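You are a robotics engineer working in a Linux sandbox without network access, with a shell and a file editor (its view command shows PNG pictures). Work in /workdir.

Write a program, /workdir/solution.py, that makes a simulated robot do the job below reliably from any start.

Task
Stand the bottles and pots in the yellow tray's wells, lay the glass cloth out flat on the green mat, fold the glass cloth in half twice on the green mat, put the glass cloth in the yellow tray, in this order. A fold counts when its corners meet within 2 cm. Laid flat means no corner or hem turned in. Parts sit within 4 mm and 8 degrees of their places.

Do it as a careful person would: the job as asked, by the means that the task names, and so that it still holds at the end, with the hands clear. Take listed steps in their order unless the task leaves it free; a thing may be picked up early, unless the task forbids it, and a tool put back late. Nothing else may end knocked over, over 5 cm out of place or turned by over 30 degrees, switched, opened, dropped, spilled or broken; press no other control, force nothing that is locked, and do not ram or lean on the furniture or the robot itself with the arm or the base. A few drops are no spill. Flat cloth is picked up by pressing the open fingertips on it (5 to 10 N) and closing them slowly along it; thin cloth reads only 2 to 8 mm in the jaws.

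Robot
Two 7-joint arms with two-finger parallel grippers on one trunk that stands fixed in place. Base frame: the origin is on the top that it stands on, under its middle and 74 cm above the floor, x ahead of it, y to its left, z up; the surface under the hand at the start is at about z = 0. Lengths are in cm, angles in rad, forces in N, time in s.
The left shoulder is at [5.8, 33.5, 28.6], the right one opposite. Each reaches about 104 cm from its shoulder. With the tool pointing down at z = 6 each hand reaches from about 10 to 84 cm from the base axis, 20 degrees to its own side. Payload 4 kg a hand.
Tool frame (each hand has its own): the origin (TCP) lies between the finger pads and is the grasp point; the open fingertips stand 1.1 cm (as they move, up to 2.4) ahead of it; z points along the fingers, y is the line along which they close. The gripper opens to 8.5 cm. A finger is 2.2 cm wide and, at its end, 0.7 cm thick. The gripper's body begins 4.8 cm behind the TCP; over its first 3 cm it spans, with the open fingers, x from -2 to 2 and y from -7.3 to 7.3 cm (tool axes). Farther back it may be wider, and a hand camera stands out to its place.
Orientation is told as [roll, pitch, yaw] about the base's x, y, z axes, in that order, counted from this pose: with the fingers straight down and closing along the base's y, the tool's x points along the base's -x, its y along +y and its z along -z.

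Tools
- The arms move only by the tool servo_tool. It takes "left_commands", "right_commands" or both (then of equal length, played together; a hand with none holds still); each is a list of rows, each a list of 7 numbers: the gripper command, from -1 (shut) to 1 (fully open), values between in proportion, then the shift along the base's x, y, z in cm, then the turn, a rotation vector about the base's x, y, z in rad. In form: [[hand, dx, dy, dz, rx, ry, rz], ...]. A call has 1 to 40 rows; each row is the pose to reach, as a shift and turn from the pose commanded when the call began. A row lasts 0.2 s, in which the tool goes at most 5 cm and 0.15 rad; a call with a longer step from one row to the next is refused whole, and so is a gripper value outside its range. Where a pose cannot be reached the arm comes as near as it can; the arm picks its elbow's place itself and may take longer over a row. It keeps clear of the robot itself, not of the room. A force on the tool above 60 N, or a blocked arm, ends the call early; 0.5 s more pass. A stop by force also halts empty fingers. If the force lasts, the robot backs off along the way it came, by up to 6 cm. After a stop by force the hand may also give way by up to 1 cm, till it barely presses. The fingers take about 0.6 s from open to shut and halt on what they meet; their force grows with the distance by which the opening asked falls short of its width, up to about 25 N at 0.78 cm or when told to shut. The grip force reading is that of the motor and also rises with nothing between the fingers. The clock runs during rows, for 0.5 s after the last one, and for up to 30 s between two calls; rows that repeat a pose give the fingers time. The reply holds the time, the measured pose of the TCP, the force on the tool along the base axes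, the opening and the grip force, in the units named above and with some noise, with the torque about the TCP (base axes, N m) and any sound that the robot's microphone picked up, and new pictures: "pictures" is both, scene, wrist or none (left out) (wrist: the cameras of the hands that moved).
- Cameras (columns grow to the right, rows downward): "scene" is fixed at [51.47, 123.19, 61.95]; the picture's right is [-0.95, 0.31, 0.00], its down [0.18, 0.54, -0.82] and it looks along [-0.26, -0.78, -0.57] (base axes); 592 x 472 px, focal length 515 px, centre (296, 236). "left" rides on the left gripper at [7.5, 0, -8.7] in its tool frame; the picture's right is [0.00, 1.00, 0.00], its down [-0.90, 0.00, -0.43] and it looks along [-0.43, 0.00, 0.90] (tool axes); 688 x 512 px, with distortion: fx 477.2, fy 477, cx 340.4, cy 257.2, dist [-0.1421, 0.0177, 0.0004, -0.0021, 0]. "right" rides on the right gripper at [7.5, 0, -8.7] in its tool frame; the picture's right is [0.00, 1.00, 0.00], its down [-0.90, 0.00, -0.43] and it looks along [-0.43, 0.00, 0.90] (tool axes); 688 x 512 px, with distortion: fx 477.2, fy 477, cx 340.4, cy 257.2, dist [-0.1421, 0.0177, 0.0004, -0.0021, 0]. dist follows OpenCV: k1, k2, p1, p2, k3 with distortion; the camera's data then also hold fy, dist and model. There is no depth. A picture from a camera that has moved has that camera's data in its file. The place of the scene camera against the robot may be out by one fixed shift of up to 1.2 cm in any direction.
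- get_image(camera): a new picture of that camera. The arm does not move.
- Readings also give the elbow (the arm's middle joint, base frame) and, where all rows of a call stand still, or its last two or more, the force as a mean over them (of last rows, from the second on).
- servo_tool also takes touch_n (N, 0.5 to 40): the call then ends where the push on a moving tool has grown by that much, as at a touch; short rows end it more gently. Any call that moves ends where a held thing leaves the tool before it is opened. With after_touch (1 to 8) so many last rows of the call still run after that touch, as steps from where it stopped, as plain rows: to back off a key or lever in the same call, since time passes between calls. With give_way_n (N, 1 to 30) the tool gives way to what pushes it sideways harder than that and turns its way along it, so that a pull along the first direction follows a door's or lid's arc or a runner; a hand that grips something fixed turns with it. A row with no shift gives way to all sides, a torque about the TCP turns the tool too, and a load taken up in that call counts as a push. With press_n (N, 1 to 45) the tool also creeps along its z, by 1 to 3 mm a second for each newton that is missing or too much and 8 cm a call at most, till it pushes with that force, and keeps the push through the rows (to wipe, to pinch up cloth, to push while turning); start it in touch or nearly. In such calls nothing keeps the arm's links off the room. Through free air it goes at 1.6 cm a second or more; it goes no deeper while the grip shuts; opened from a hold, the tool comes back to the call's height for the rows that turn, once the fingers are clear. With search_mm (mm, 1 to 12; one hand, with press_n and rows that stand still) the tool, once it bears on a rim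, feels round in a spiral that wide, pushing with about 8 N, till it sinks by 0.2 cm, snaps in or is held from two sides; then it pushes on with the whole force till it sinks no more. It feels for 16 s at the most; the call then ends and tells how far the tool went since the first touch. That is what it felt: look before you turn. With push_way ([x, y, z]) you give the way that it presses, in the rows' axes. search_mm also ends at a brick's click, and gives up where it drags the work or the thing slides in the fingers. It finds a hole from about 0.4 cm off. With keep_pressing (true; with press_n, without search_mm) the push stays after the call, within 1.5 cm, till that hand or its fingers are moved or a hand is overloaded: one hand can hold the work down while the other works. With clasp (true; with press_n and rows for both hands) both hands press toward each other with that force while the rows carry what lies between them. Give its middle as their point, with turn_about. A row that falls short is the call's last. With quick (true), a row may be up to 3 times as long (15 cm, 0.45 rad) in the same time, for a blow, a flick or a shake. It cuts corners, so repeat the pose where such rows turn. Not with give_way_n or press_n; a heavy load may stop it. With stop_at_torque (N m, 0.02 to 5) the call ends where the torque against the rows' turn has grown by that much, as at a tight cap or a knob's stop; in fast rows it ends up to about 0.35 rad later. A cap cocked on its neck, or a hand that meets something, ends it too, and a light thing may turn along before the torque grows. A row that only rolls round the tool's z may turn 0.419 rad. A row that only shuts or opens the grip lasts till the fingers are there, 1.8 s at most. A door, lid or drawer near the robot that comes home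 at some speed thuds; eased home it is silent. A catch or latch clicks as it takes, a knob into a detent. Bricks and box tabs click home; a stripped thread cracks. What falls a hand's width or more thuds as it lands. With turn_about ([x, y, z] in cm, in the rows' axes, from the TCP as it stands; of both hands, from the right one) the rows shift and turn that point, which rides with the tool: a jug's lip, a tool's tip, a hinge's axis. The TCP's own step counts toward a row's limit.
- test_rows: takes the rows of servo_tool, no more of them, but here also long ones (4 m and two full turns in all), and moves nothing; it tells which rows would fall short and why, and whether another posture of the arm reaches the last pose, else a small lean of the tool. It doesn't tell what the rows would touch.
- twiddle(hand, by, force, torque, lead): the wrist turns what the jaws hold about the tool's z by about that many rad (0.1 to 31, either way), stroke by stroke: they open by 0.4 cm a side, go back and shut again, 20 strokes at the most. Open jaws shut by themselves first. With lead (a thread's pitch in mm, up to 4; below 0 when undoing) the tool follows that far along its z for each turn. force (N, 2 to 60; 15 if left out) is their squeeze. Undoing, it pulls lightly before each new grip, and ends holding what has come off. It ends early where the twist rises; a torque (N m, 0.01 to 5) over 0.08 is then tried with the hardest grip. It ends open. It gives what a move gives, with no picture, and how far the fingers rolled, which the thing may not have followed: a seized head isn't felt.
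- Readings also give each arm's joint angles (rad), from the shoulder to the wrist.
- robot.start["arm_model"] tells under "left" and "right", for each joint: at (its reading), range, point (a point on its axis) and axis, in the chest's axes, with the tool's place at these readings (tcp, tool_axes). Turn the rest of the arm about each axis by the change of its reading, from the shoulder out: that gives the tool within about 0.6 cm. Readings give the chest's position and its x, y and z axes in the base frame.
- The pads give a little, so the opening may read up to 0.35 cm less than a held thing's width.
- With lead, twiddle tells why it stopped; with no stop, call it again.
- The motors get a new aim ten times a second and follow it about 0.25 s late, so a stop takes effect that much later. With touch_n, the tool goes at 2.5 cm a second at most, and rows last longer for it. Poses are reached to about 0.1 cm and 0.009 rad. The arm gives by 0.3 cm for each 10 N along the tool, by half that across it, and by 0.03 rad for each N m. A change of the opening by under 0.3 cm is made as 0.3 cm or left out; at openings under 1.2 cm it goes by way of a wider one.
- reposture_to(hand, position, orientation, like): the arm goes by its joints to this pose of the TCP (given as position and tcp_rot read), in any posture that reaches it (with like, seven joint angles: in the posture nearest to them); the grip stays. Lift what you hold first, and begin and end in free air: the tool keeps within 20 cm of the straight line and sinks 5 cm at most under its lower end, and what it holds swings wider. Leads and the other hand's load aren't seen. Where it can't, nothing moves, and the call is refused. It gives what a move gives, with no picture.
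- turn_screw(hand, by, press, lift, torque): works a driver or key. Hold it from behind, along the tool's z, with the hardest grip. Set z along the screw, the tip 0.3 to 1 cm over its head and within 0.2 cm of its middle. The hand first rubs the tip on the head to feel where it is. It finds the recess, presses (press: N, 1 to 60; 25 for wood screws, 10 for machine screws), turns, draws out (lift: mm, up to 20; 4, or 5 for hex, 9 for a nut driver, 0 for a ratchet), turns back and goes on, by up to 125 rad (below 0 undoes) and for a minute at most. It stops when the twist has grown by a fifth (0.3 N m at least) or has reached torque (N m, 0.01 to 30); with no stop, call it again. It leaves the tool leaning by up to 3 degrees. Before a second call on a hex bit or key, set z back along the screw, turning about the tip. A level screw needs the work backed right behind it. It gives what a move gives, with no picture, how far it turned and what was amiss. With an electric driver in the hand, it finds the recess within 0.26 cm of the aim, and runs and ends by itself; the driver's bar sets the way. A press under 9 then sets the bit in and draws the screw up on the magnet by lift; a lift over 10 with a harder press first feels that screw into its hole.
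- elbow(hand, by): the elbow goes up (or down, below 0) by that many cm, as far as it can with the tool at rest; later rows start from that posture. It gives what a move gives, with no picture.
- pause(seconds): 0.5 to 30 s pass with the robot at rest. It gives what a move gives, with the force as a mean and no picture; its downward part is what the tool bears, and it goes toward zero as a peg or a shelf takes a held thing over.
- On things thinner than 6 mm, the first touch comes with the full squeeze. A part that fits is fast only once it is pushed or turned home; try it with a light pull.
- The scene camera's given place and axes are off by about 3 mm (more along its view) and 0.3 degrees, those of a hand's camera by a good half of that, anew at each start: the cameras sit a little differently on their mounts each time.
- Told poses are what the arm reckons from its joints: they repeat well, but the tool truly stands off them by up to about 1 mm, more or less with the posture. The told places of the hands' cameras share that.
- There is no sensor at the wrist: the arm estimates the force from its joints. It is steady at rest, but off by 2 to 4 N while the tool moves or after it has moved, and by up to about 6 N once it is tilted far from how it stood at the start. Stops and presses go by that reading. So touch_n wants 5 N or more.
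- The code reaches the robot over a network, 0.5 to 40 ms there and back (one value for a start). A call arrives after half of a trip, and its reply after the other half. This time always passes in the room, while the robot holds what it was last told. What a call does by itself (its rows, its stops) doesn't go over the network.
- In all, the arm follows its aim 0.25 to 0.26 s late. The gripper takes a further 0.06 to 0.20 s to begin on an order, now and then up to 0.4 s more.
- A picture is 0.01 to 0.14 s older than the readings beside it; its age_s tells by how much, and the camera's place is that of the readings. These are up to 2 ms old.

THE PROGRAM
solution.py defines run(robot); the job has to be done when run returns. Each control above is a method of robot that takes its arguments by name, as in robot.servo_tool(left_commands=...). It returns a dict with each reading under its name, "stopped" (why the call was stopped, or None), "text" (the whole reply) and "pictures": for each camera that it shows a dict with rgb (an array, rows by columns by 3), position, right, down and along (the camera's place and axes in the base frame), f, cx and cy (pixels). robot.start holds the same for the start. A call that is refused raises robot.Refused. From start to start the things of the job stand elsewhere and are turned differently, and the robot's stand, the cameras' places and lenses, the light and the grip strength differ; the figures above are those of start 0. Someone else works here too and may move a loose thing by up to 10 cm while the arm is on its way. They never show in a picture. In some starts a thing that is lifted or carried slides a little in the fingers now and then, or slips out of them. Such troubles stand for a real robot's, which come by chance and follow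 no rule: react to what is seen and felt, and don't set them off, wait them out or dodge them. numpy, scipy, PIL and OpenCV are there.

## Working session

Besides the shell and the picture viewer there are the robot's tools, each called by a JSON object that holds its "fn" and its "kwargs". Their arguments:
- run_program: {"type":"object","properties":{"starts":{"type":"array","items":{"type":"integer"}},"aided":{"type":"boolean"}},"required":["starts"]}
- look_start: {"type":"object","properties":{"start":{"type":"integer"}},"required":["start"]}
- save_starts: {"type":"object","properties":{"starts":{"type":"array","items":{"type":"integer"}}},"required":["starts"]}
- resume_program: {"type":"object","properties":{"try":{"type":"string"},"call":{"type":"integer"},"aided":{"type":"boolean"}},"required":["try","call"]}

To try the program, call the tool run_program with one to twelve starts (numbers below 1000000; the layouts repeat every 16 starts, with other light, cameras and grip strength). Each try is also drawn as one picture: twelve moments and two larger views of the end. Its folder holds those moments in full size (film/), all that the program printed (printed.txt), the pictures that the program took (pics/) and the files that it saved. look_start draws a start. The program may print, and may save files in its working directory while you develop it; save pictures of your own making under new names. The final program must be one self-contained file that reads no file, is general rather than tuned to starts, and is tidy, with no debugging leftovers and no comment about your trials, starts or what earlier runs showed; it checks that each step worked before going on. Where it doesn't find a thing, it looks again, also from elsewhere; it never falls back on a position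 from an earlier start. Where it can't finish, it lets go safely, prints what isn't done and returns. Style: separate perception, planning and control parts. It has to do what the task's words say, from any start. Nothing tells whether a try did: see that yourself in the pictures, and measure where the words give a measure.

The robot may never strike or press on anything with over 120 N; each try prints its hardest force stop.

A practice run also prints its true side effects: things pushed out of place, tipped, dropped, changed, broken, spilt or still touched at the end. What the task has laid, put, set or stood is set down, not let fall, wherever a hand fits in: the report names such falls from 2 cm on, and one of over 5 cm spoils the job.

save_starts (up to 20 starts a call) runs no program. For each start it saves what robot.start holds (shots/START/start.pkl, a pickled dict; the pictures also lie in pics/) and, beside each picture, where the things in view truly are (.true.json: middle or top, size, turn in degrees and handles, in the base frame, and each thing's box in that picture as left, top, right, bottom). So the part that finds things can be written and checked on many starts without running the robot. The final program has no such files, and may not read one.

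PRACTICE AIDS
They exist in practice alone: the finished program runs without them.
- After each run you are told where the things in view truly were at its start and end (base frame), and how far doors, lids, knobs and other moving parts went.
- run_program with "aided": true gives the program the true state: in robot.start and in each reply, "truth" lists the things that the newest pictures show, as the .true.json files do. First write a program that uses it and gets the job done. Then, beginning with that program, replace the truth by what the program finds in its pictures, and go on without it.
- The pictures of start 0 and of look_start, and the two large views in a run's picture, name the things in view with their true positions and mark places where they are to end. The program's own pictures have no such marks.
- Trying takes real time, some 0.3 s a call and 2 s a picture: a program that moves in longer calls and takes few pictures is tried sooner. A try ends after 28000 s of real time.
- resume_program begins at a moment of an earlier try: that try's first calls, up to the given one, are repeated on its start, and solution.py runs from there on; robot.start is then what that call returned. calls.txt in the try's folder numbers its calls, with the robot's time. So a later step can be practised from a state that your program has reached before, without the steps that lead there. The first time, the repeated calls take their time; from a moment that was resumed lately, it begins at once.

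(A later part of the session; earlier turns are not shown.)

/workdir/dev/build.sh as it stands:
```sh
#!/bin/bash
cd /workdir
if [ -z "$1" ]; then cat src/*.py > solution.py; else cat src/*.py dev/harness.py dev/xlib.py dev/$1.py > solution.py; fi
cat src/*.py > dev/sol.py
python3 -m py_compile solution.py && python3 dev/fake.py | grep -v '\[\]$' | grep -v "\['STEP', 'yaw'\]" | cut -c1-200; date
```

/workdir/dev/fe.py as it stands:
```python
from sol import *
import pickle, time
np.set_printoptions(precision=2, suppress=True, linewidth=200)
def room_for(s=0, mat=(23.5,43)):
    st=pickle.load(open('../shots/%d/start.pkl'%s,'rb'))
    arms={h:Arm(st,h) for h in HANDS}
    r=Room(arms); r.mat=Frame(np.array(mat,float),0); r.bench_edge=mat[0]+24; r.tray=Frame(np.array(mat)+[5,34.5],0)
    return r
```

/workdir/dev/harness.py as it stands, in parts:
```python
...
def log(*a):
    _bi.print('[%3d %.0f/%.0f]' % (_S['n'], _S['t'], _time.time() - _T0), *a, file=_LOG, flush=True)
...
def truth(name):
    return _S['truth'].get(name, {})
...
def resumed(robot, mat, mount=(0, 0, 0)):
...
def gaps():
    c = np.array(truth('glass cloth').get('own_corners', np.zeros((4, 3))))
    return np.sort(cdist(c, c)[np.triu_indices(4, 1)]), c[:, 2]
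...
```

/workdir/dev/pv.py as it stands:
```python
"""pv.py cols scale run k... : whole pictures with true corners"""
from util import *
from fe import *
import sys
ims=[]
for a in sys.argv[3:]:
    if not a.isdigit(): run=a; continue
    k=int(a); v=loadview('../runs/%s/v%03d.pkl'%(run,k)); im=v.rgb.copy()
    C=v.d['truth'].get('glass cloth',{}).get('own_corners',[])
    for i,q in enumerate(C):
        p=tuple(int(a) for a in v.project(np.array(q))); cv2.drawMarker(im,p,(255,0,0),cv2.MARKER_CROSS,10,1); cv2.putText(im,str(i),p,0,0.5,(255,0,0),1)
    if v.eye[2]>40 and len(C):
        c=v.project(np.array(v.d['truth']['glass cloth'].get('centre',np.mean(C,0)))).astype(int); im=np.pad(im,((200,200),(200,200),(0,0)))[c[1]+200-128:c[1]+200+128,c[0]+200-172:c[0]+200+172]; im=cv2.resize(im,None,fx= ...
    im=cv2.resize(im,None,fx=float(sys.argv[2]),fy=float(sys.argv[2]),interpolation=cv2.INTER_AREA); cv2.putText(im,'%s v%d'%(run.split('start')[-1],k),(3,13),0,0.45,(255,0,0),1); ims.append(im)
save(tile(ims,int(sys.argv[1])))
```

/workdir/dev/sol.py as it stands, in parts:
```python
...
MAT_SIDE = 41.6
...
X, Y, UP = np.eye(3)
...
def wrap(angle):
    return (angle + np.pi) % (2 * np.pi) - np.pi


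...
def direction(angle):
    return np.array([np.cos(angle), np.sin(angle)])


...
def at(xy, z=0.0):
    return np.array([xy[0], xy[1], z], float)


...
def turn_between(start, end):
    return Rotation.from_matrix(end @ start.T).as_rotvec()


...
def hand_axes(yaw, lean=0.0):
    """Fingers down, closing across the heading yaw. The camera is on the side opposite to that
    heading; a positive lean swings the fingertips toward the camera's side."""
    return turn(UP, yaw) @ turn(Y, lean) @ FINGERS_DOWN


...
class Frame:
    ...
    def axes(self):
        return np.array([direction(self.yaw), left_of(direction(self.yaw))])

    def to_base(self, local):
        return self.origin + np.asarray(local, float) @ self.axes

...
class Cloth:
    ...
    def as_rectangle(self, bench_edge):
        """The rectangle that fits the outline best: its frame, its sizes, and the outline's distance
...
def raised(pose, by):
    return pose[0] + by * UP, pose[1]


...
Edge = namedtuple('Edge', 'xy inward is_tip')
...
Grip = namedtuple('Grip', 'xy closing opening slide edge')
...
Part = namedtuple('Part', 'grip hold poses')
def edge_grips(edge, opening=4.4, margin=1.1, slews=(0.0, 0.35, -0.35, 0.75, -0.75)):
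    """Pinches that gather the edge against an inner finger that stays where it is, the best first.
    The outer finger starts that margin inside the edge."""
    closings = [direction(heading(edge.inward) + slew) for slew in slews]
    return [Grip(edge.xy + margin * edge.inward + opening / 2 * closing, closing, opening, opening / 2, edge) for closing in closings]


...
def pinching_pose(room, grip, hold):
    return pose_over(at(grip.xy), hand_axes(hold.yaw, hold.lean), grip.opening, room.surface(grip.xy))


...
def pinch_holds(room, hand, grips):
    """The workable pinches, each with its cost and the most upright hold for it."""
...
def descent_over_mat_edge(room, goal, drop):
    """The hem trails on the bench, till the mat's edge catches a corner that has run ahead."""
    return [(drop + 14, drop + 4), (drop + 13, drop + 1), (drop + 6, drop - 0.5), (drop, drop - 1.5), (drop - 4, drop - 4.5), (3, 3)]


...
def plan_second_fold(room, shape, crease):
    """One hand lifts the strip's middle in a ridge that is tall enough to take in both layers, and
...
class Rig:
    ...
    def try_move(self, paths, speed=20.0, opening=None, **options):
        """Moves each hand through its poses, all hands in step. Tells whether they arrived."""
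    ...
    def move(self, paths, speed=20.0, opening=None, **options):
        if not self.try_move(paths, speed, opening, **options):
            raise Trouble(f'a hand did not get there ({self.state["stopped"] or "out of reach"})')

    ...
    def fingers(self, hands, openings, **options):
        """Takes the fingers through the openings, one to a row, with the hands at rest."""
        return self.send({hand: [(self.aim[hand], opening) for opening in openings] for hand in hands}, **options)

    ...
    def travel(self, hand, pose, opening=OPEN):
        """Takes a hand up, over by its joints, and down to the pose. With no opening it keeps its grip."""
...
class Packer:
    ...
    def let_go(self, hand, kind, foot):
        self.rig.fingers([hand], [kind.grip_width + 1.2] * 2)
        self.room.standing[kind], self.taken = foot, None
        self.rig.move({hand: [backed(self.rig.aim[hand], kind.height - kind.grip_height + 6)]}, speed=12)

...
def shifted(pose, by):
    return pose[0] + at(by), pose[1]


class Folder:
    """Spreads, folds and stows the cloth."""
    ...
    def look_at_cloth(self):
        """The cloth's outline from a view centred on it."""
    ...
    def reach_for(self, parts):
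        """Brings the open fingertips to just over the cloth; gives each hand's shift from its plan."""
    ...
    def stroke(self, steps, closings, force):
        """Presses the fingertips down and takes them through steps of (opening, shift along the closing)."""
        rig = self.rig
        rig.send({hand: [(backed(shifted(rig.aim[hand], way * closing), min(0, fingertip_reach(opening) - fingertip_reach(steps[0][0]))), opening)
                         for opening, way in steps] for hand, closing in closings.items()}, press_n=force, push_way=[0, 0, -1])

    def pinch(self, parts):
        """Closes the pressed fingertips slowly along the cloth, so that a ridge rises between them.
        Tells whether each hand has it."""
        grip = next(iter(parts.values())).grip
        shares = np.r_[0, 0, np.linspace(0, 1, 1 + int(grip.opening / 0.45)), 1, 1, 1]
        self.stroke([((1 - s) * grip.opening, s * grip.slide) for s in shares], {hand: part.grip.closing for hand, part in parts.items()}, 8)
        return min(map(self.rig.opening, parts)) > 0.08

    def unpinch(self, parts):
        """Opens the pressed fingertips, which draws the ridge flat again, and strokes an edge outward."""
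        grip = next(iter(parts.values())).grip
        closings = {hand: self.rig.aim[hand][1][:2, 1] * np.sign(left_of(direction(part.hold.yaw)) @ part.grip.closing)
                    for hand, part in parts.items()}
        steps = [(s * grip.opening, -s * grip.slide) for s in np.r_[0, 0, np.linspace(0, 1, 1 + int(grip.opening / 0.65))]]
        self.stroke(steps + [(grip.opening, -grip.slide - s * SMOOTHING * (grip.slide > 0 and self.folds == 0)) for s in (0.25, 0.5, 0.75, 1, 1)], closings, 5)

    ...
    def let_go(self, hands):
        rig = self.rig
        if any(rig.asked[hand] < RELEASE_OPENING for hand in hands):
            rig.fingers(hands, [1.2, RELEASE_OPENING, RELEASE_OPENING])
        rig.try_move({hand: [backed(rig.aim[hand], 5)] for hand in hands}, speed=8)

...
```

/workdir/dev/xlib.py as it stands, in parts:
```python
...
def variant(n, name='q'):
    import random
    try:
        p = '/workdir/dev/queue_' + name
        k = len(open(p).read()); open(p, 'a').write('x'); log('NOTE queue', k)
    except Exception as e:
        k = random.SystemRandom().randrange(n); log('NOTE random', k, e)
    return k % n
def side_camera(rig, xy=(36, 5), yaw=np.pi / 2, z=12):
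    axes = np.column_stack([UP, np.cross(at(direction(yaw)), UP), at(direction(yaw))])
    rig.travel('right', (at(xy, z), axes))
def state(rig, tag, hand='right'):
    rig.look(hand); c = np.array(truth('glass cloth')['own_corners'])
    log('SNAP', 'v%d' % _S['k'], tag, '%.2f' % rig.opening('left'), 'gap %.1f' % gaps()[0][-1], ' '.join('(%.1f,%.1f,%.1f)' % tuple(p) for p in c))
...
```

```bash
cd /workdir; cat >> dev/xlib.py <<'E'
MATS = {0: (23.5, 43), 1: (23.5, 38), 5: (23.5, 38), 8: (23.5, 33), 10: (18.5, 38)}
def begin(robot):
    scout = resumed(robot, MATS.get(START % 16, (23.5, 43)), (0, 0.1, -0.1)); f = Folder(scout)
    return f, f.rig, f.room
def cs(): return np.array(truth('glass cloth')['own_corners'])
E
cat > dev/x10.py <<'E'
def run(robot):
    try: strip_tests(robot)
    except Exception: log(_tb.format_exc())
def strip_tests(robot):
    f, rig, room = begin(robot); f.folds = 1; f.expected = np.array([35., 39.])
    cloth = f.look_at_cloth(); shape = cloth.as_rectangle(room.bench_edge); F = shape.frame; w, l = shape.size / 2
    for side, x, opening, margin in ((1, w - 1.8, 3.0, -0.8), (-1, w - 1.8, 5.0, -0.8), (1, -2, 5.8, -0.8), (-1, -2, 4.0, -0.8)):
        inward = -side * F.axes[1]
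        grip, = edge_grips(Edge(F.to_base((x, side * l)), inward, False), opening, margin, [0.0])
        _, grip, hold = min(pinch_holds(room, 'left', [grip]), key=lambda o: o[0])
        parts = {'left': Part(grip, hold, [])}; down = pinching_pose(room, grip, hold)
        rig.travel('left', raised(down, 4), grip.opening) if rig.aim['left'][0][2] > 15 else rig.move({'left': [raised(rig.aim['left'], 1), raised(down, 4)]}, opening=grip.opening) if abs(turn_between(rig.aim['left'][1], down[1])[2]) < 1 else rig.travel('left', raised(down, 4), grip.opening)
        rig.try_move({'left': [raised(down, 0.6)]}, speed=5, touch_n=8)
        state(rig, 'down%.1f' % opening, 'left')
        f.pinch(parts); state(rig, 'shut', 'left'); pressed = rig.aim['left']
        rig.move({'left': [shifted(raised(pressed, 4), inward * 1.5)]}, speed=5); state(rig, 'up', 'left')
        rig.try_move({'left': [raised(pressed, 0.4)]}, speed=5, touch_n=8)
        f.unpinch(parts); rig.move({'left': [raised(rig.aim['left'], 4)]}, speed=10); state(rig, 'open', 'left')
E
dev/build.sh x10
```

```text
unused: ['cs', 'do_cloth', 'filmed', 'scene', 'side_camera', 'tb', 'variant']
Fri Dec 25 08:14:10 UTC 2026
```

{"fn": "resume_program", "kwargs": {"try": "039_start2", "call": 251, "aided": true}}

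```text
start 2: the program ran to its end; ended at 617 s after 58 calls; force stops 0; side effects: none; picture: runs/040_start2/film.png
truly, at the start (base frame, cm): resin bottle middle [13.8, 9.3, 4.1], turned -88.0 degrees; hardener bottle middle [3.1, 69.5, 3.3], turned -111.0 degrees; pigment pot middle [7.8, 8.1, 2.1], turned -157.0 degrees; gel coat pot middle [1.6, 77.3, 2.4], turned -120.0 degrees; glass cloth middle [27.0, 3.9, 1.7], its own corners [[19.3, 1.9, 2.7], [23.3, 13.7, 0.3], [24.7, 9.7, 1.8], [35.5, -8.6, 0.1]], 29% lying open; green mat top [23.5, 43.0, 0.3], turned -90.0 degrees; yellow tray top [32.1, 77.5, 0.4], turned -90.0 degrees; shackle pack middle [28.5, -15.0, 0.8], turned 5.0 degrees; brown mailer right inner wall middle [32.0, -26.6, 0.2], turned to 0.0 degrees (shut 90.0, open 0.0); yellow tray middle [28.5, 77.5, 1.2], turned 90.0 degrees; brown mailer right wall top middle [32.0, -30.0, 0.2], turned to 0.0 degrees (shut 90.0, open 0.0)
truly, at the end (base frame, cm): resin bottle middle [18.1, 69.5, 4.5], turned 15.0 degrees; hardener bottle middle [18.1, 74.5, 3.7], turned -126.0 degrees; pigment pot middle [18.1, 79.0, 2.5], turned 22.0 degrees; gel coat pot middle [18.1, 84.8, 2.8], turned -135.0 degrees; glass cloth middle [35.7, 39.1, 0.6], its own corners [[41.6, 55.0, 0.4], [42.3, 24.6, 1.7], [43.1, 23.2, 0.5], [42.2, 54.6, 0.4]], 50% lying open; green mat top [23.5, 43.0, 0.3], turned -90.0 degrees; yellow tray top [32.5, 77.4, 0.4], turned -90.0 degrees; brown mailer front wall middle [40.5, -46.0, 0.2], turned to 0.0 degrees (shut 90.0, open 0.0); brown mailer middle [32.0, -46.0, 0.2], turned 90.0 degrees; brown mailer right front ear middle [40.4, -34.6, 0.2], turned to -0.0 degrees (shut 90.0, open 0.0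); brown mailer left front ear middle [40.4, -57.4, 0.2], turned to -0.0 degrees (shut 90.0, open 0.0); brown mailer right outer wall middle [32.0, -33.5, 0.2], turned to -0.0 degrees (shut 90.0, open 0.0); brown mailer back wall middle [23.4, -46.0, 0.2], turned to -0.0 degrees (shut 90.0, open 0.0); brown mailer left outer wall middle [32.0, -58.5, 0.2], turned to -0.0 degrees (shut 90.0, open 0.0); brown mailer right wall top middle [32.0, -30.0, 0.2], turned to 0.0 degrees (shut 90.0, open 0.0); brown mailer right back ear middle [23.6, -34.6, 0.2], turned to 0.0 degrees (shut 90.0, open 0.0)
truly, parts that move: brown mailer right inner wall turns from 90 (shut) to 0 (open) degrees: 0 at the start, 0 to 0 on the way, 0 at the end; brown mailer right wall top turns from 90 (shut) to 0 (open) degrees: 0 at the start, 0 to 0 on the way, 0 at the end; brown mailer right front ear turns from 90 (shut) to 0 (open) degrees: -0 at the start, -0 to -0 on the way, -0 at the end; brown mailer right outer wall turns from 90 (shut) to 0 (open) degrees: -0 at the start, -0 to -0 on the way, -0 at the end; brown mailer front wall turns from 90 (shut) to 0 (open) degrees: 0 at the start, 0 to 0 on the way, 0 at the end; brown mailer right back ear turns from 90 (shut) to 0 (open) degrees: 0 at the start, 0 to 0 on the way, 0 at the end; brown mailer back wall turns from 90 (shut) to 0 (open) degrees: -0 at the start, -0 to -0 on the way, -0 at the end; brown mailer left front ear turns from 90 (shut) to 0 (open) degrees: -0 at the start, -0 to -0 on the way, -0 at the end
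```

```bash
cd /workdir/dev; grep "SNAP\|Trace\|Error\|TROUBLE" ../runs/040_start2/log.txt | cut -c1-200; python3 pv.py 4 0.55 040_start2 $(grep -o "SNAP v[0-9]*" ../runs/040_start2/log.txt | sed 's/SNAP v//')
```

```text
[  8 532/585] SNAP v2 down3.0 3.08 gap 31.7 (42.7,55.2,0.8) (42.3,24.1,1.5) (42.6,23.5,0.4) (42.8,54.9,0.4)
[ 10 534/596] SNAP v3 shut 0.21 gap 29.3 (42.6,52.9,0.6) (42.7,25.3,1.5) (42.8,24.4,0.4) (43.1,53.7,0.4)
[ 12 536/601] SNAP v4 up 0.15 gap 30.1 (42.5,51.2,4.3) (42.7,25.3,1.5) (42.8,24.4,0.4) (43.2,54.5,0.4)
[ 16 542/617] SNAP v5 open 3.04 gap 31.1 (43.1,54.5,0.7) (42.7,25.3,1.5) (42.8,24.4,0.4) (43.0,55.5,0.4)
[ 22 554/625] SNAP v6 down5.0 5.04 gap 31.1 (43.1,54.5,0.7) (42.7,25.3,1.5) (42.8,24.4,0.4) (43.0,55.5,0.4)
[ 24 558/636] SNAP v7 shut 0.36 gap 30.4 (43.0,54.7,0.6) (42.7,27.1,2.2) (42.9,25.0,0.8) (43.1,55.4,0.4)
[ 26 560/642] SNAP v8 up 0.15 gap 30.9 (43.0,54.7,0.7) (42.6,28.9,5.8) (43.1,24.5,0.4) (43.0,55.4,0.4)
[ 30 567/659] SNAP v9 open 5.00 gap 31.3 (43.0,54.7,0.6) (42.8,25.4,1.6) (43.0,24.1,0.4) (43.1,55.4,0.4)
[ 36 580/669] SNAP v10 down5.8 5.79 gap 31.3 (42.9,54.8,0.7) (42.8,25.4,1.6) (43.0,24.1,0.4) (43.0,55.4,0.4)
[ 38 585/683] SNAP v11 shut 0.61 gap 31.0 (39.0,55.1,0.4) (42.8,25.6,1.6) (42.9,24.3,0.5) (39.7,54.8,0.4)
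[ 40 586/690] SNAP v12 up 0.32 gap 30.5 (37.8,53.4,2.2) (43.0,24.6,1.6) (43.1,23.4,0.5) (38.7,53.4,1.3)
[ 44 593/710] SNAP v13 open 5.79 gap 31.9 (41.4,55.3,0.4) (42.9,24.7,1.6) (43.1,23.4,0.4) (42.1,54.7,0.4)
[ 50 606/719] SNAP v14 down4.0 4.01 gap 31.9 (41.4,55.3,0.4) (42.9,24.7,1.6) (43.1,23.4,0.4) (42.1,54.7,0.4)
[ 52 609/730] SNAP v15 shut 0.15 gap 31.8 (41.6,55.0,0.4) (42.1,24.6,1.7) (42.8,23.2,0.4) (42.2,54.5,0.4)
[ 54 611/735] SNAP v16 up 0.15 gap 31.7 (41.6,55.0,0.4) (42.2,26.7,3.9) (43.0,23.3,0.4) (42.2,54.6,0.4)
[ 58 617/751] SNAP v17 open 4.05 gap 31.8 (41.6,55.0,0.4) (42.3,24.6,1.7) (43.1,23.2,0.5) (42.2,54.6,0.4)
```

View /tmp/m.png

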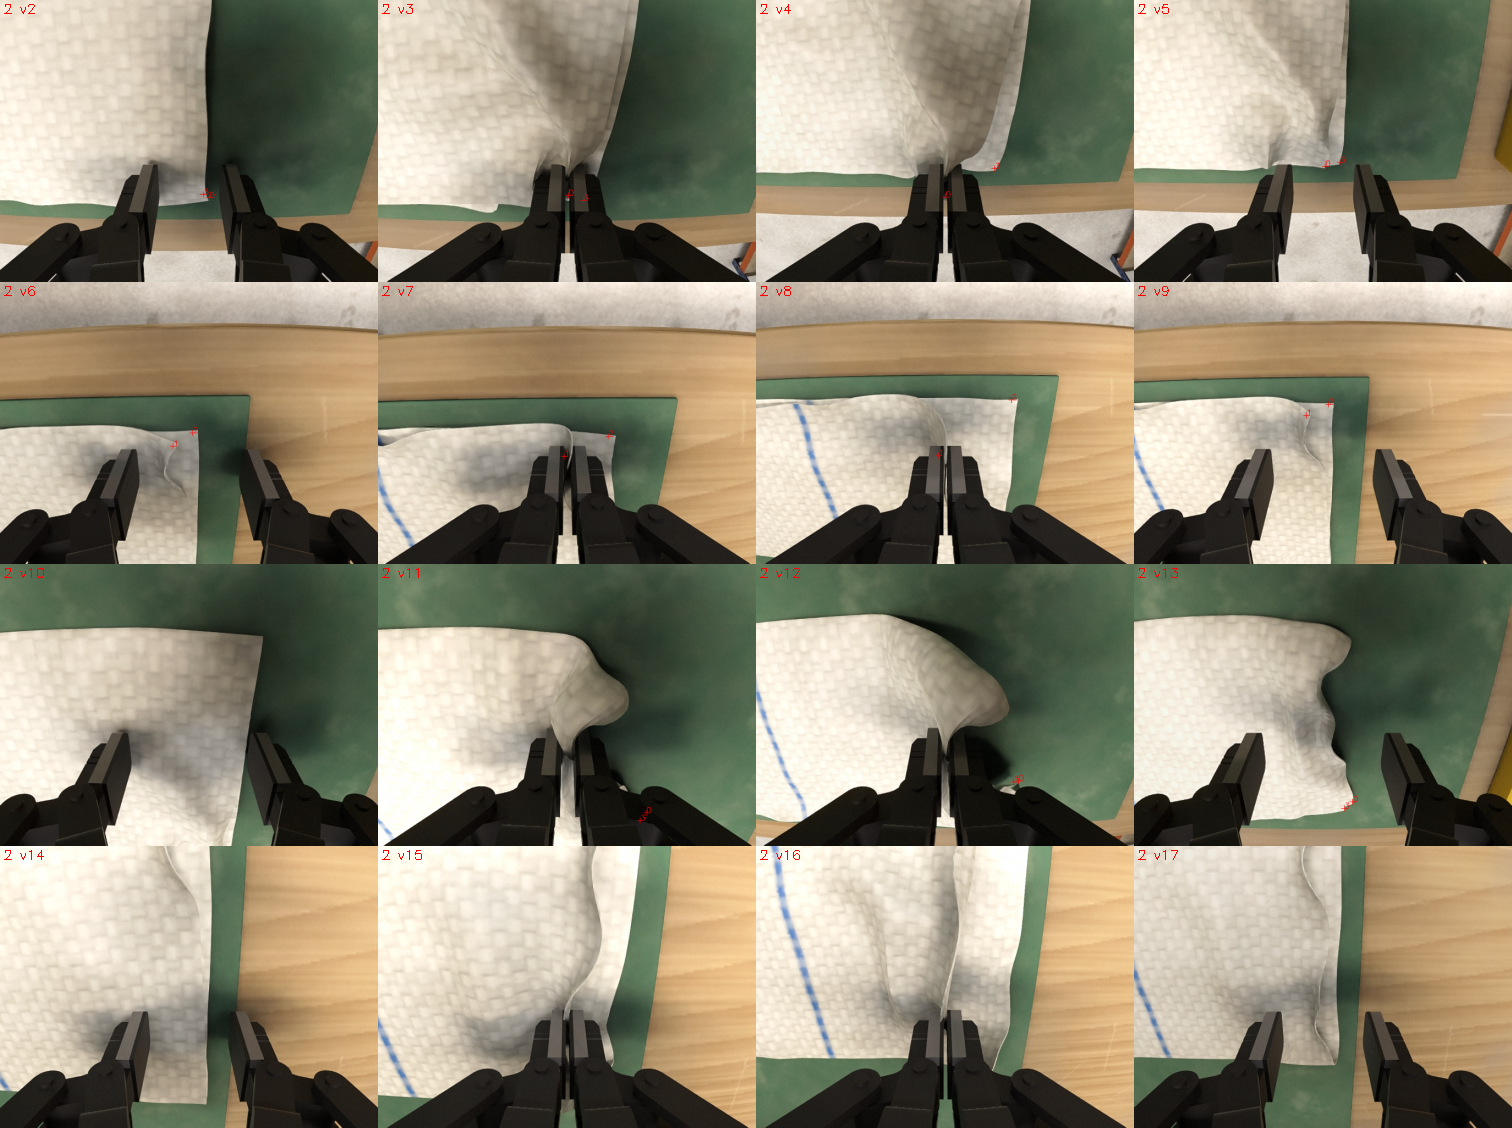

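```bash
cd /workdir; cat > dev/x11.py <<'E'
def run(robot):
    try: strip_tests(robot)
    except Exception: log(_tb.format_exc())
def both(rig, tag): state(rig, tag, 'left'); state(rig, tag, 'right')
def strip_tests(robot):
    f, rig, room = begin(robot); f.folds = 1; f.expected = np.array([35., 39.])
    cloth = f.look_at_cloth(); shape = cloth.as_rectangle(room.bench_edge); F = shape.frame; w, l = shape.size / 2
    parts, goal = plan_second_fold(room, shape, -X[:2])
    f.reach_for(parts)
    axes = hand_axes(np.pi - 0.0, 0) 
    try:
        a = 2.0; axes = np.column_stack([UP, np.cross(at(direction(a)), UP), at(direction(a))])
        rig.travel('right', (at((50, 14), 6), axes))
    except Trouble as e:
        log(e); side_camera(rig)
    both(rig, 'down')
    grip = parts['left'].grip
    for a, b in ((5.8, 4.3), (4.3, 2.5), (2.5, 0)):
        f.stroke([(o, 0) for o in np.r_[a, np.linspace(a, b, 5), b, b]], {'left': grip.closing}, 8); both(rig, 'to%.1f' % b)
    pressed = rig.aim['left']
    for h in (2, 6, 11, 17):
        rig.move({'left': [raised(pressed, h)]}, speed=7); both(rig, 'up%d' % h)
E
dev/build.sh x11
```

```text
unused: ['cs', 'do_cloth', 'filmed', 'scene', 'tb', 'variant']
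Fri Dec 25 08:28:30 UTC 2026
```

{"fn": "resume_program", "kwargs": {"try": "039_start2", "call": 251, "aided": true}}

```text
start 2: the program ran to its end; ended at 552 s after 34 calls; force stops 0; side effects: glass cloth is still touched; picture: runs/041_start2/film.png
truly, at the start (base frame, cm): resin bottle middle [13.8, 9.3, 4.1], turned -88.0 degrees; hardener bottle middle [3.1, 69.5, 3.3], turned -111.0 degrees; pigment pot middle [7.8, 8.1, 2.1], turned -157.0 degrees; gel coat pot middle [1.6, 77.3, 2.4], turned -120.0 degrees; glass cloth middle [27.0, 3.9, 1.7], its own corners [[19.3, 1.9, 2.7], [23.3, 13.7, 0.3], [24.7, 9.7, 1.8], [35.5, -8.6, 0.1]], 29% lying open; green mat top [23.5, 43.0, 0.3], turned -90.0 degrees; yellow tray top [32.1, 77.5, 0.4], turned -90.0 degrees; shackle pack middle [28.5, -15.0, 0.8], turned 5.0 degrees; brown mailer right inner wall middle [32.0, -26.6, 0.2], turned to 0.0 degrees (shut 90.0, open 0.0); yellow tray middle [28.5, 77.5, 1.2], turned 90.0 degrees; brown mailer right wall top middle [32.0, -30.0, 0.2], turned to 0.0 degrees (shut 90.0, open 0.0)
truly, at the end (base frame, cm): resin bottle middle [18.1, 69.5, 4.5], turned 15.0 degrees; hardener bottle middle [18.1, 74.5, 3.7], turned -126.0 degrees; pigment pot middle [18.1, 79.0, 2.5], turned 22.0 degrees; gel coat pot middle [18.1, 84.8, 2.8], turned -135.0 degrees; glass cloth middle [36.1, 38.9, 8.7], its own corners [[45.8, 39.2, 5.5], [39.9, 35.6, 5.1], [40.0, 34.6, 0.4], [40.5, 40.9, 0.4]], 13% lying open; green mat top [23.5, 43.0, 0.3], turned -90.0 degrees; yellow tray top [32.5, 77.4, 0.4], turned -90.0 degrees; yellow tray middle [28.9, 77.4, 1.2], turned 90.0 degrees; brown mailer right inner wall middle [32.0, -26.6,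 0.2], turned to 0.0 degrees (shut 90.0, open 0.0)
truly, parts that move: brown mailer right inner wall turns from 90 (shut) to 0 (open) degrees: 0 at the start, 0 to 0 on the way, 0 at the end; brown mailer right wall top turns from 90 (shut) to 0 (open) degrees: 0 at the start, 0 to 0 on the way, 0 at the end; brown mailer front wall turns from 90 (shut) to 0 (open) degrees: 0 at the start, 0 to 0 on the way, 0 at the end; brown mailer right front ear turns from 90 (shut) to 0 (open) degrees: -0 at the start, -0 to -0 on the way, -0 at the end; brown mailer left front ear turns from 90 (shut) to 0 (open) degrees: -0 at the start, -0 to -0 on the way, -0 at the end; brown mailer right outer wall turns from 90 (shut) to 0 (open) degrees: -0 at the start, -0 to -0 on the way, -0 at the end; brown mailer back wall turns from 90 (shut) to 0 (open) degrees: -0 at the start, -0 to -0 on the way, -0 at the end; brown mailer left outer wall turns from 90 (shut) to 0 (open) degrees: -0 at the start, -0 to -0 on the way, -0 at the end
```

```bash
cd /workdir/dev; grep "SNAP\|Trace\|Error\|TROUBLE" ../runs/041_start2/log.txt | cut -c1-200 | sed -n '1~2p'; python3 pv.py 4 0.55 041_start2 $(grep -o "SNAP v[0-9]*" ../runs/041_start2/log.txt | sed 's/SNAP v//')
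```

```text
[ 12 536/27] SNAP v3 down 5.83 gap 31.7 (42.7,55.2,0.8) (42.3,24.1,1.5) (42.6,23.5,0.4) (42.8,54.8,0.4)
[ 15 539/35] SNAP v5 to4.3 4.31 gap 30.5 (42.7,54.6,0.8) (42.2,24.8,1.5) (42.5,24.1,0.4) (42.9,54.2,0.4)
[ 18 542/45] SNAP v7 to2.5 2.49 gap 28.6 (42.8,53.6,0.8) (42.3,25.7,1.5) (42.6,25.0,0.4) (42.9,53.2,0.4)
[ 21 545/54] SNAP v9 to0.0 0.76 gap 27.7 (42.8,53.2,0.8) (42.0,26.3,1.5) (42.3,25.5,0.4) (43.0,52.8,0.4)
[ 24 546/60] SNAP v11 up2 0.72 gap 27.4 (43.1,52.9,0.8) (42.1,26.7,1.5) (42.3,25.5,0.4) (43.2,52.6,0.4)
[ 27 548/68] SNAP v13 up6 0.72 gap 23.3 (44.1,50.4,0.5) (41.9,28.8,1.3) (41.8,27.2,0.4) (44.2,50.2,0.4)
[ 30 550/74] SNAP v15 up11 0.72 gap 10.8 (45.2,42.1,0.1) (41.1,33.9,0.5) (41.2,32.1,0.4) (45.3,41.8,0.2)
[ 33 552/84] SNAP v17 up17 0.25 gap 9.9 (45.8,40.4,5.6) (39.6,35.3,5.2) (39.8,34.5,0.4) (40.5,40.9,0.4)
```

View /tmp/m.png

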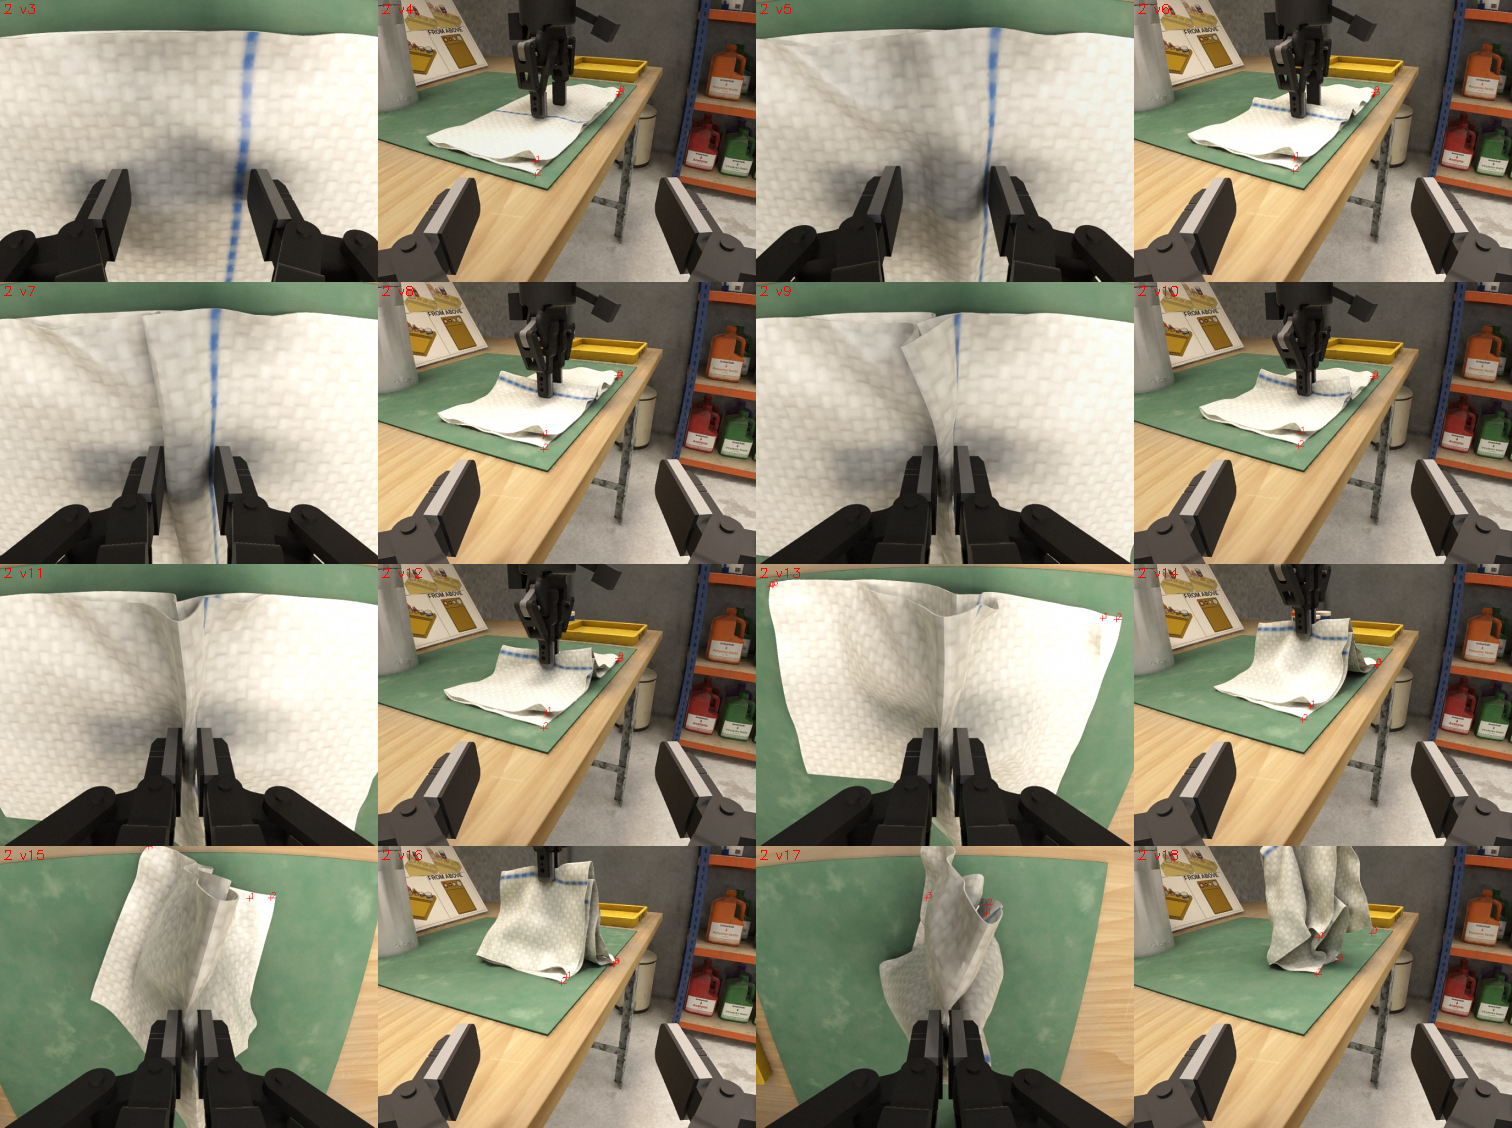

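```bash
cd /workdir; cat >> dev/xlib.py <<'E'
def both(rig, tag): state(rig, tag, 'left'); state(rig, tag, 'right')
def watcher(rig, xy=(52, 13), a=2.05, z=6):
    rig.travel('right', (at(xy, z), np.column_stack([UP, np.cross(at(direction(a)), UP), at(direction(a))])))
E
cat > dev/x12.py <<'E'
def run(robot):
    try: strip_tests(robot)
    except Exception: log(_tb.format_exc())
def strip_tests(robot):
    f, rig, room = begin(robot); f.folds = 1; f.expected = np.array([35., 39.])
    cloth = f.look_at_cloth(); shape = cloth.as_rectangle(room.bench_edge); F = shape.frame
    k = variant(2)
    opening, lift, wide, depth = ((4.4, 3.0, 2.6, 4.2), (5.0, 4.5, 3.5, 5.0))[k]
    across = -F.axes[1]
    grip = Grip(F.origin + 0.3 * F.axes[0], across, opening, 0.0, None)
    _, grip, hold = min(pinch_holds(room, 'left', [grip]), key=lambda o: o[0] + abs(wrap(o[2].yaw - np.pi)) * 0.01)
    parts = {'left': Part(grip, hold, [])}
    f.reach_for(parts); watcher(rig)
    f.pinch(parts); both(rig, 'shut'); pressed = rig.aim['left']
    rig.move({'left': [raised(pressed, lift)]}, speed=5); both(rig, 'lifted')
    rig.fingers(['left'], [1.2, wide, wide]); both(rig, 'opened')
    rig.move({'left': [raised(pressed, 1.0)]}, speed=6); both(rig, 'down')
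    rig.fingers(['left'], np.r_[np.linspace(wide, 0, 5), 0, 0]); both(rig, 'deep')
    drop = 15.8 - depth; top = raised(pressed, drop + 3.5)
    rig.move({'left': [raised(pressed, 8)]}, speed=7); both(rig, 'up8')
    rig.move({'left': [top]}, speed=7); both(rig, 'top')
    goal = room.mat.origin + [MAT_SIDE / 2 - 10, drop + 6 - MAT_SIDE / 2]; axes = hand_axes(np.pi if abs(hold.yaw) > 1.5 else 0)
    pose = lambda way, z: (at(goal - [0, way], z + 2.4), axes)
    steps = descent_over_mat_edge(room, None, drop)
    rig.move({'left': [pose(*steps[0])]}, speed=9); state(rig, 'start')
    for s in steps[1:]:
        rig.move({'left': [pose(*s)]}, speed=8); state(rig, 'way%.0f' % s[0])
    rig.move({'left': [pose(0, 1.3)]}, speed=8); both(rig, 'landed')
    f.stroke([(s * 5.8, s * 2.9) for s in np.r_[0, 0, np.linspace(0, 1, 9), 1, 1]], {'left': Y[:2]}, 5); both(rig, 'unpinched')
    f.let_go(['left']); both(rig, 'free'); log('GAPS', gaps())
E
: > dev/queue_q; dev/build.sh x12
```

```text
unused: ['cs', 'do_cloth', 'filmed', 'scene', 'side_camera', 'tb']
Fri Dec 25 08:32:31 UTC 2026
```

{"fn": "resume_program", "kwargs": {"try": "039_start2", "call": 251, "aided": true}}

```text
start 2: the program ran to its end; ended at 580 s after 53 calls; force stops 0; side effects: none; picture: runs/042_start2/film.png
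truly, at the start (base frame, cm): resin bottle middle [13.8, 9.3, 4.1], turned -88.0 degrees; hardener bottle middle [3.1, 69.5, 3.3], turned -111.0 degrees; pigment pot middle [7.8, 8.1, 2.1], turned -157.0 degrees; gel coat pot middle [1.6, 77.3, 2.4], turned -120.0 degrees; glass cloth middle [27.0, 3.9, 1.7], its own corners [[19.3, 1.9, 2.7], [23.3, 13.7, 0.3], [24.7, 9.7, 1.8], [35.5, -8.6, 0.1]], 29% lying open; green mat top [23.5, 43.0, 0.3], turned -90.0 degrees; yellow tray top [32.1, 77.5, 0.4], turned -90.0 degrees; shackle pack middle [28.5, -15.0, 0.8], turned 5.0 degrees; brown mailer right inner wall middle [32.0, -26.6, 0.2], turned to 0.0 degrees (shut 90.0, open 0.0); yellow tray middle [28.5, 77.5, 1.2], turned 90.0 degrees; brown mailer right wall top middle [32.0, -30.0, 0.2], turned to 0.0 degrees (shut 90.0, open 0.0)
truly, at the end (base frame, cm): resin bottle middle [18.1, 69.5, 4.5], turned 15.0 degrees; hardener bottle middle [18.1, 74.5, 3.7], turned -126.0 degrees; pigment pot middle [18.1, 79.0, 2.5], turned 22.0 degrees; gel coat pot middle [18.1, 84.8, 2.8], turned -135.0 degrees; glass cloth middle [34.0, 35.3, 1.1], its own corners [[42.6, 29.3, 1.0], [39.3, 27.9, 3.9], [39.6, 26.7, 0.5], [40.4, 28.3, 0.4]], 27% lying open; green mat top [23.5, 43.0, 0.3], turned -90.0 degrees; yellow tray top [32.5, 77.4, 0.4], turned -90.0 degrees; yellow tray middle [28.9, 77.4, 1.2], turned 90.0 degrees; shackle pack middle [28.5, -15.0, 0.8], turned 5.0 degrees; brown mailer right inner wall middle [32.0, -26.6, 0.2], turned to 0.0 degrees (shut 90.0, open 0.0)
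truly, parts that move: brown mailer right inner wall turns from 90 (shut) to 0 (open) degrees: 0 at the start, 0 to 0 on the way, 0 at the end; brown mailer right wall top turns from 90 (shut) to 0 (open) degrees: 0 at the start, 0 to 0 on the way, 0 at the end; brown mailer front wall turns from 90 (shut) to 0 (open) degrees: 0 at the start, 0 to 0 on the way, 0 at the end; brown mailer right front ear turns from 90 (shut) to 0 (open) degrees: -0 at the start, -0 to -0 on the way, -0 at the end; brown mailer left front ear turns from 90 (shut) to 0 (open) degrees: -0 at the start, -0 to -0 on the way, -0 at the end; brown mailer right outer wall turns from 90 (shut) to 0 (open) degrees: -0 at the start, -0 to -0 on the way, -0 at the end; brown mailer back wall turns from 90 (shut) to 0 (open) degrees: -0 at the start, -0 to -0 on the way, -0 at the end; brown mailer left outer wall turns from 90 (shut) to 0 (open) degrees: -0 at the start, -0 to -0 on the way, -0 at the end
```

```bash
cd /workdir/dev; cat > fl.sh <<'E'
#!/bin/bash
# fl.sh run cols scale [sed selection]: film of the SNAPs
cd /workdir/dev; grep "SNAP\|Trace\|Error\|TROUBLE\|GAPS" ../runs/$1/log.txt | cut -d']' -f2- | cut -c1-170 | awk '{k=$3; if (k!=p || $1!="SNAP") print; p=k}'
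python3 pv.py $2 $3 $1 $(grep -o "SNAP v[0-9]*" ../runs/$1/log.txt | sed 's/SNAP v//' | sed -n "${4:-p}")
E
chmod +x fl.sh; ./fl.sh 042_start2 6 0.42
```

```text
 SNAP v3 shut 0.21 gap 27.7 (43.2,53.0,0.7) (42.7,26.0,1.5) (43.0,25.3,0.4) (43.4,52.7,0.4)
 SNAP v5 lifted 0.21 gap 27.8 (43.6,52.1,0.7) (42.7,25.8,1.4) (42.9,24.9,0.4) (43.4,52.7,0.4)
 SNAP v7 opened 2.60 gap 28.1 (43.6,52.2,0.8) (42.6,25.7,1.5) (42.9,24.7,0.4) (43.3,52.8,0.4)
 SNAP v9 down 2.60 gap 28.1 (43.6,52.2,0.8) (42.6,25.6,1.5) (42.9,24.7,0.4) (43.3,52.8,0.4)
 SNAP v11 deep 0.29 gap 26.9 (44.6,50.7,0.6) (42.3,26.7,1.5) (42.6,25.6,0.4) (43.6,52.5,0.4)
 SNAP v13 up8 0.29 gap 18.0 (44.8,46.1,0.1) (42.2,30.9,1.4) (42.4,29.8,0.4) (44.5,47.7,0.4)
 SNAP v15 top 0.29 gap 6.5 (42.8,43.2,3.3) (42.3,36.7,3.2) (42.3,37.4,1.4) (43.0,42.3,1.7)
 SNAP v17 start 0.29 gap 6.6 (41.7,17.7,2.9) (41.0,11.1,3.2) (41.2,12.4,1.4) (42.0,16.5,1.5)
 SNAP v18 way25 0.29 gap 5.6 (42.0,18.5,0.1) (41.0,13.0,0.2) (41.0,13.2,0.1) (41.7,16.7,0.1)
 SNAP v19 way18 0.29 gap 4.9 (42.8,19.8,0.5) (41.1,16.2,0.4) (41.3,15.2,0.1) (41.6,19.8,0.1)
 SNAP v20 way12 0.29 gap 5.5 (43.5,25.1,0.5) (41.5,21.1,0.9) (41.6,20.0,0.1) (41.9,23.4,0.4)
 SNAP v21 way8 0.29 gap 4.7 (43.7,26.0,0.9) (40.8,23.6,3.6) (41.0,22.2,0.4) (41.7,24.6,0.4)
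 SNAP v22 way3 0.29 gap 4.9 (43.3,27.2,0.8) (39.9,25.6,4.0) (40.2,24.3,0.4) (41.0,26.1,0.4)
 SNAP v23 landed 0.29 gap 4.8 (42.7,29.0,0.8) (39.4,27.7,4.0) (39.6,26.3,0.4) (40.4,27.9,0.4)
 SNAP v25 unpinched 5.83 gap 4.5 (42.6,29.3,1.0) (39.4,27.9,3.8) (39.6,26.7,0.5) (40.4,28.3,0.4)
 SNAP v27 free 5.83 gap 4.6 (42.6,29.3,1.0) (39.3,27.9,3.9) (39.6,26.7,0.5) (40.4,28.3,0.4)
 GAPS (array([1.79, 2.49, 3.62, 3.69, 4.  , 4.61]), array([1. , 3.9, 0.5, 0.4]))
```

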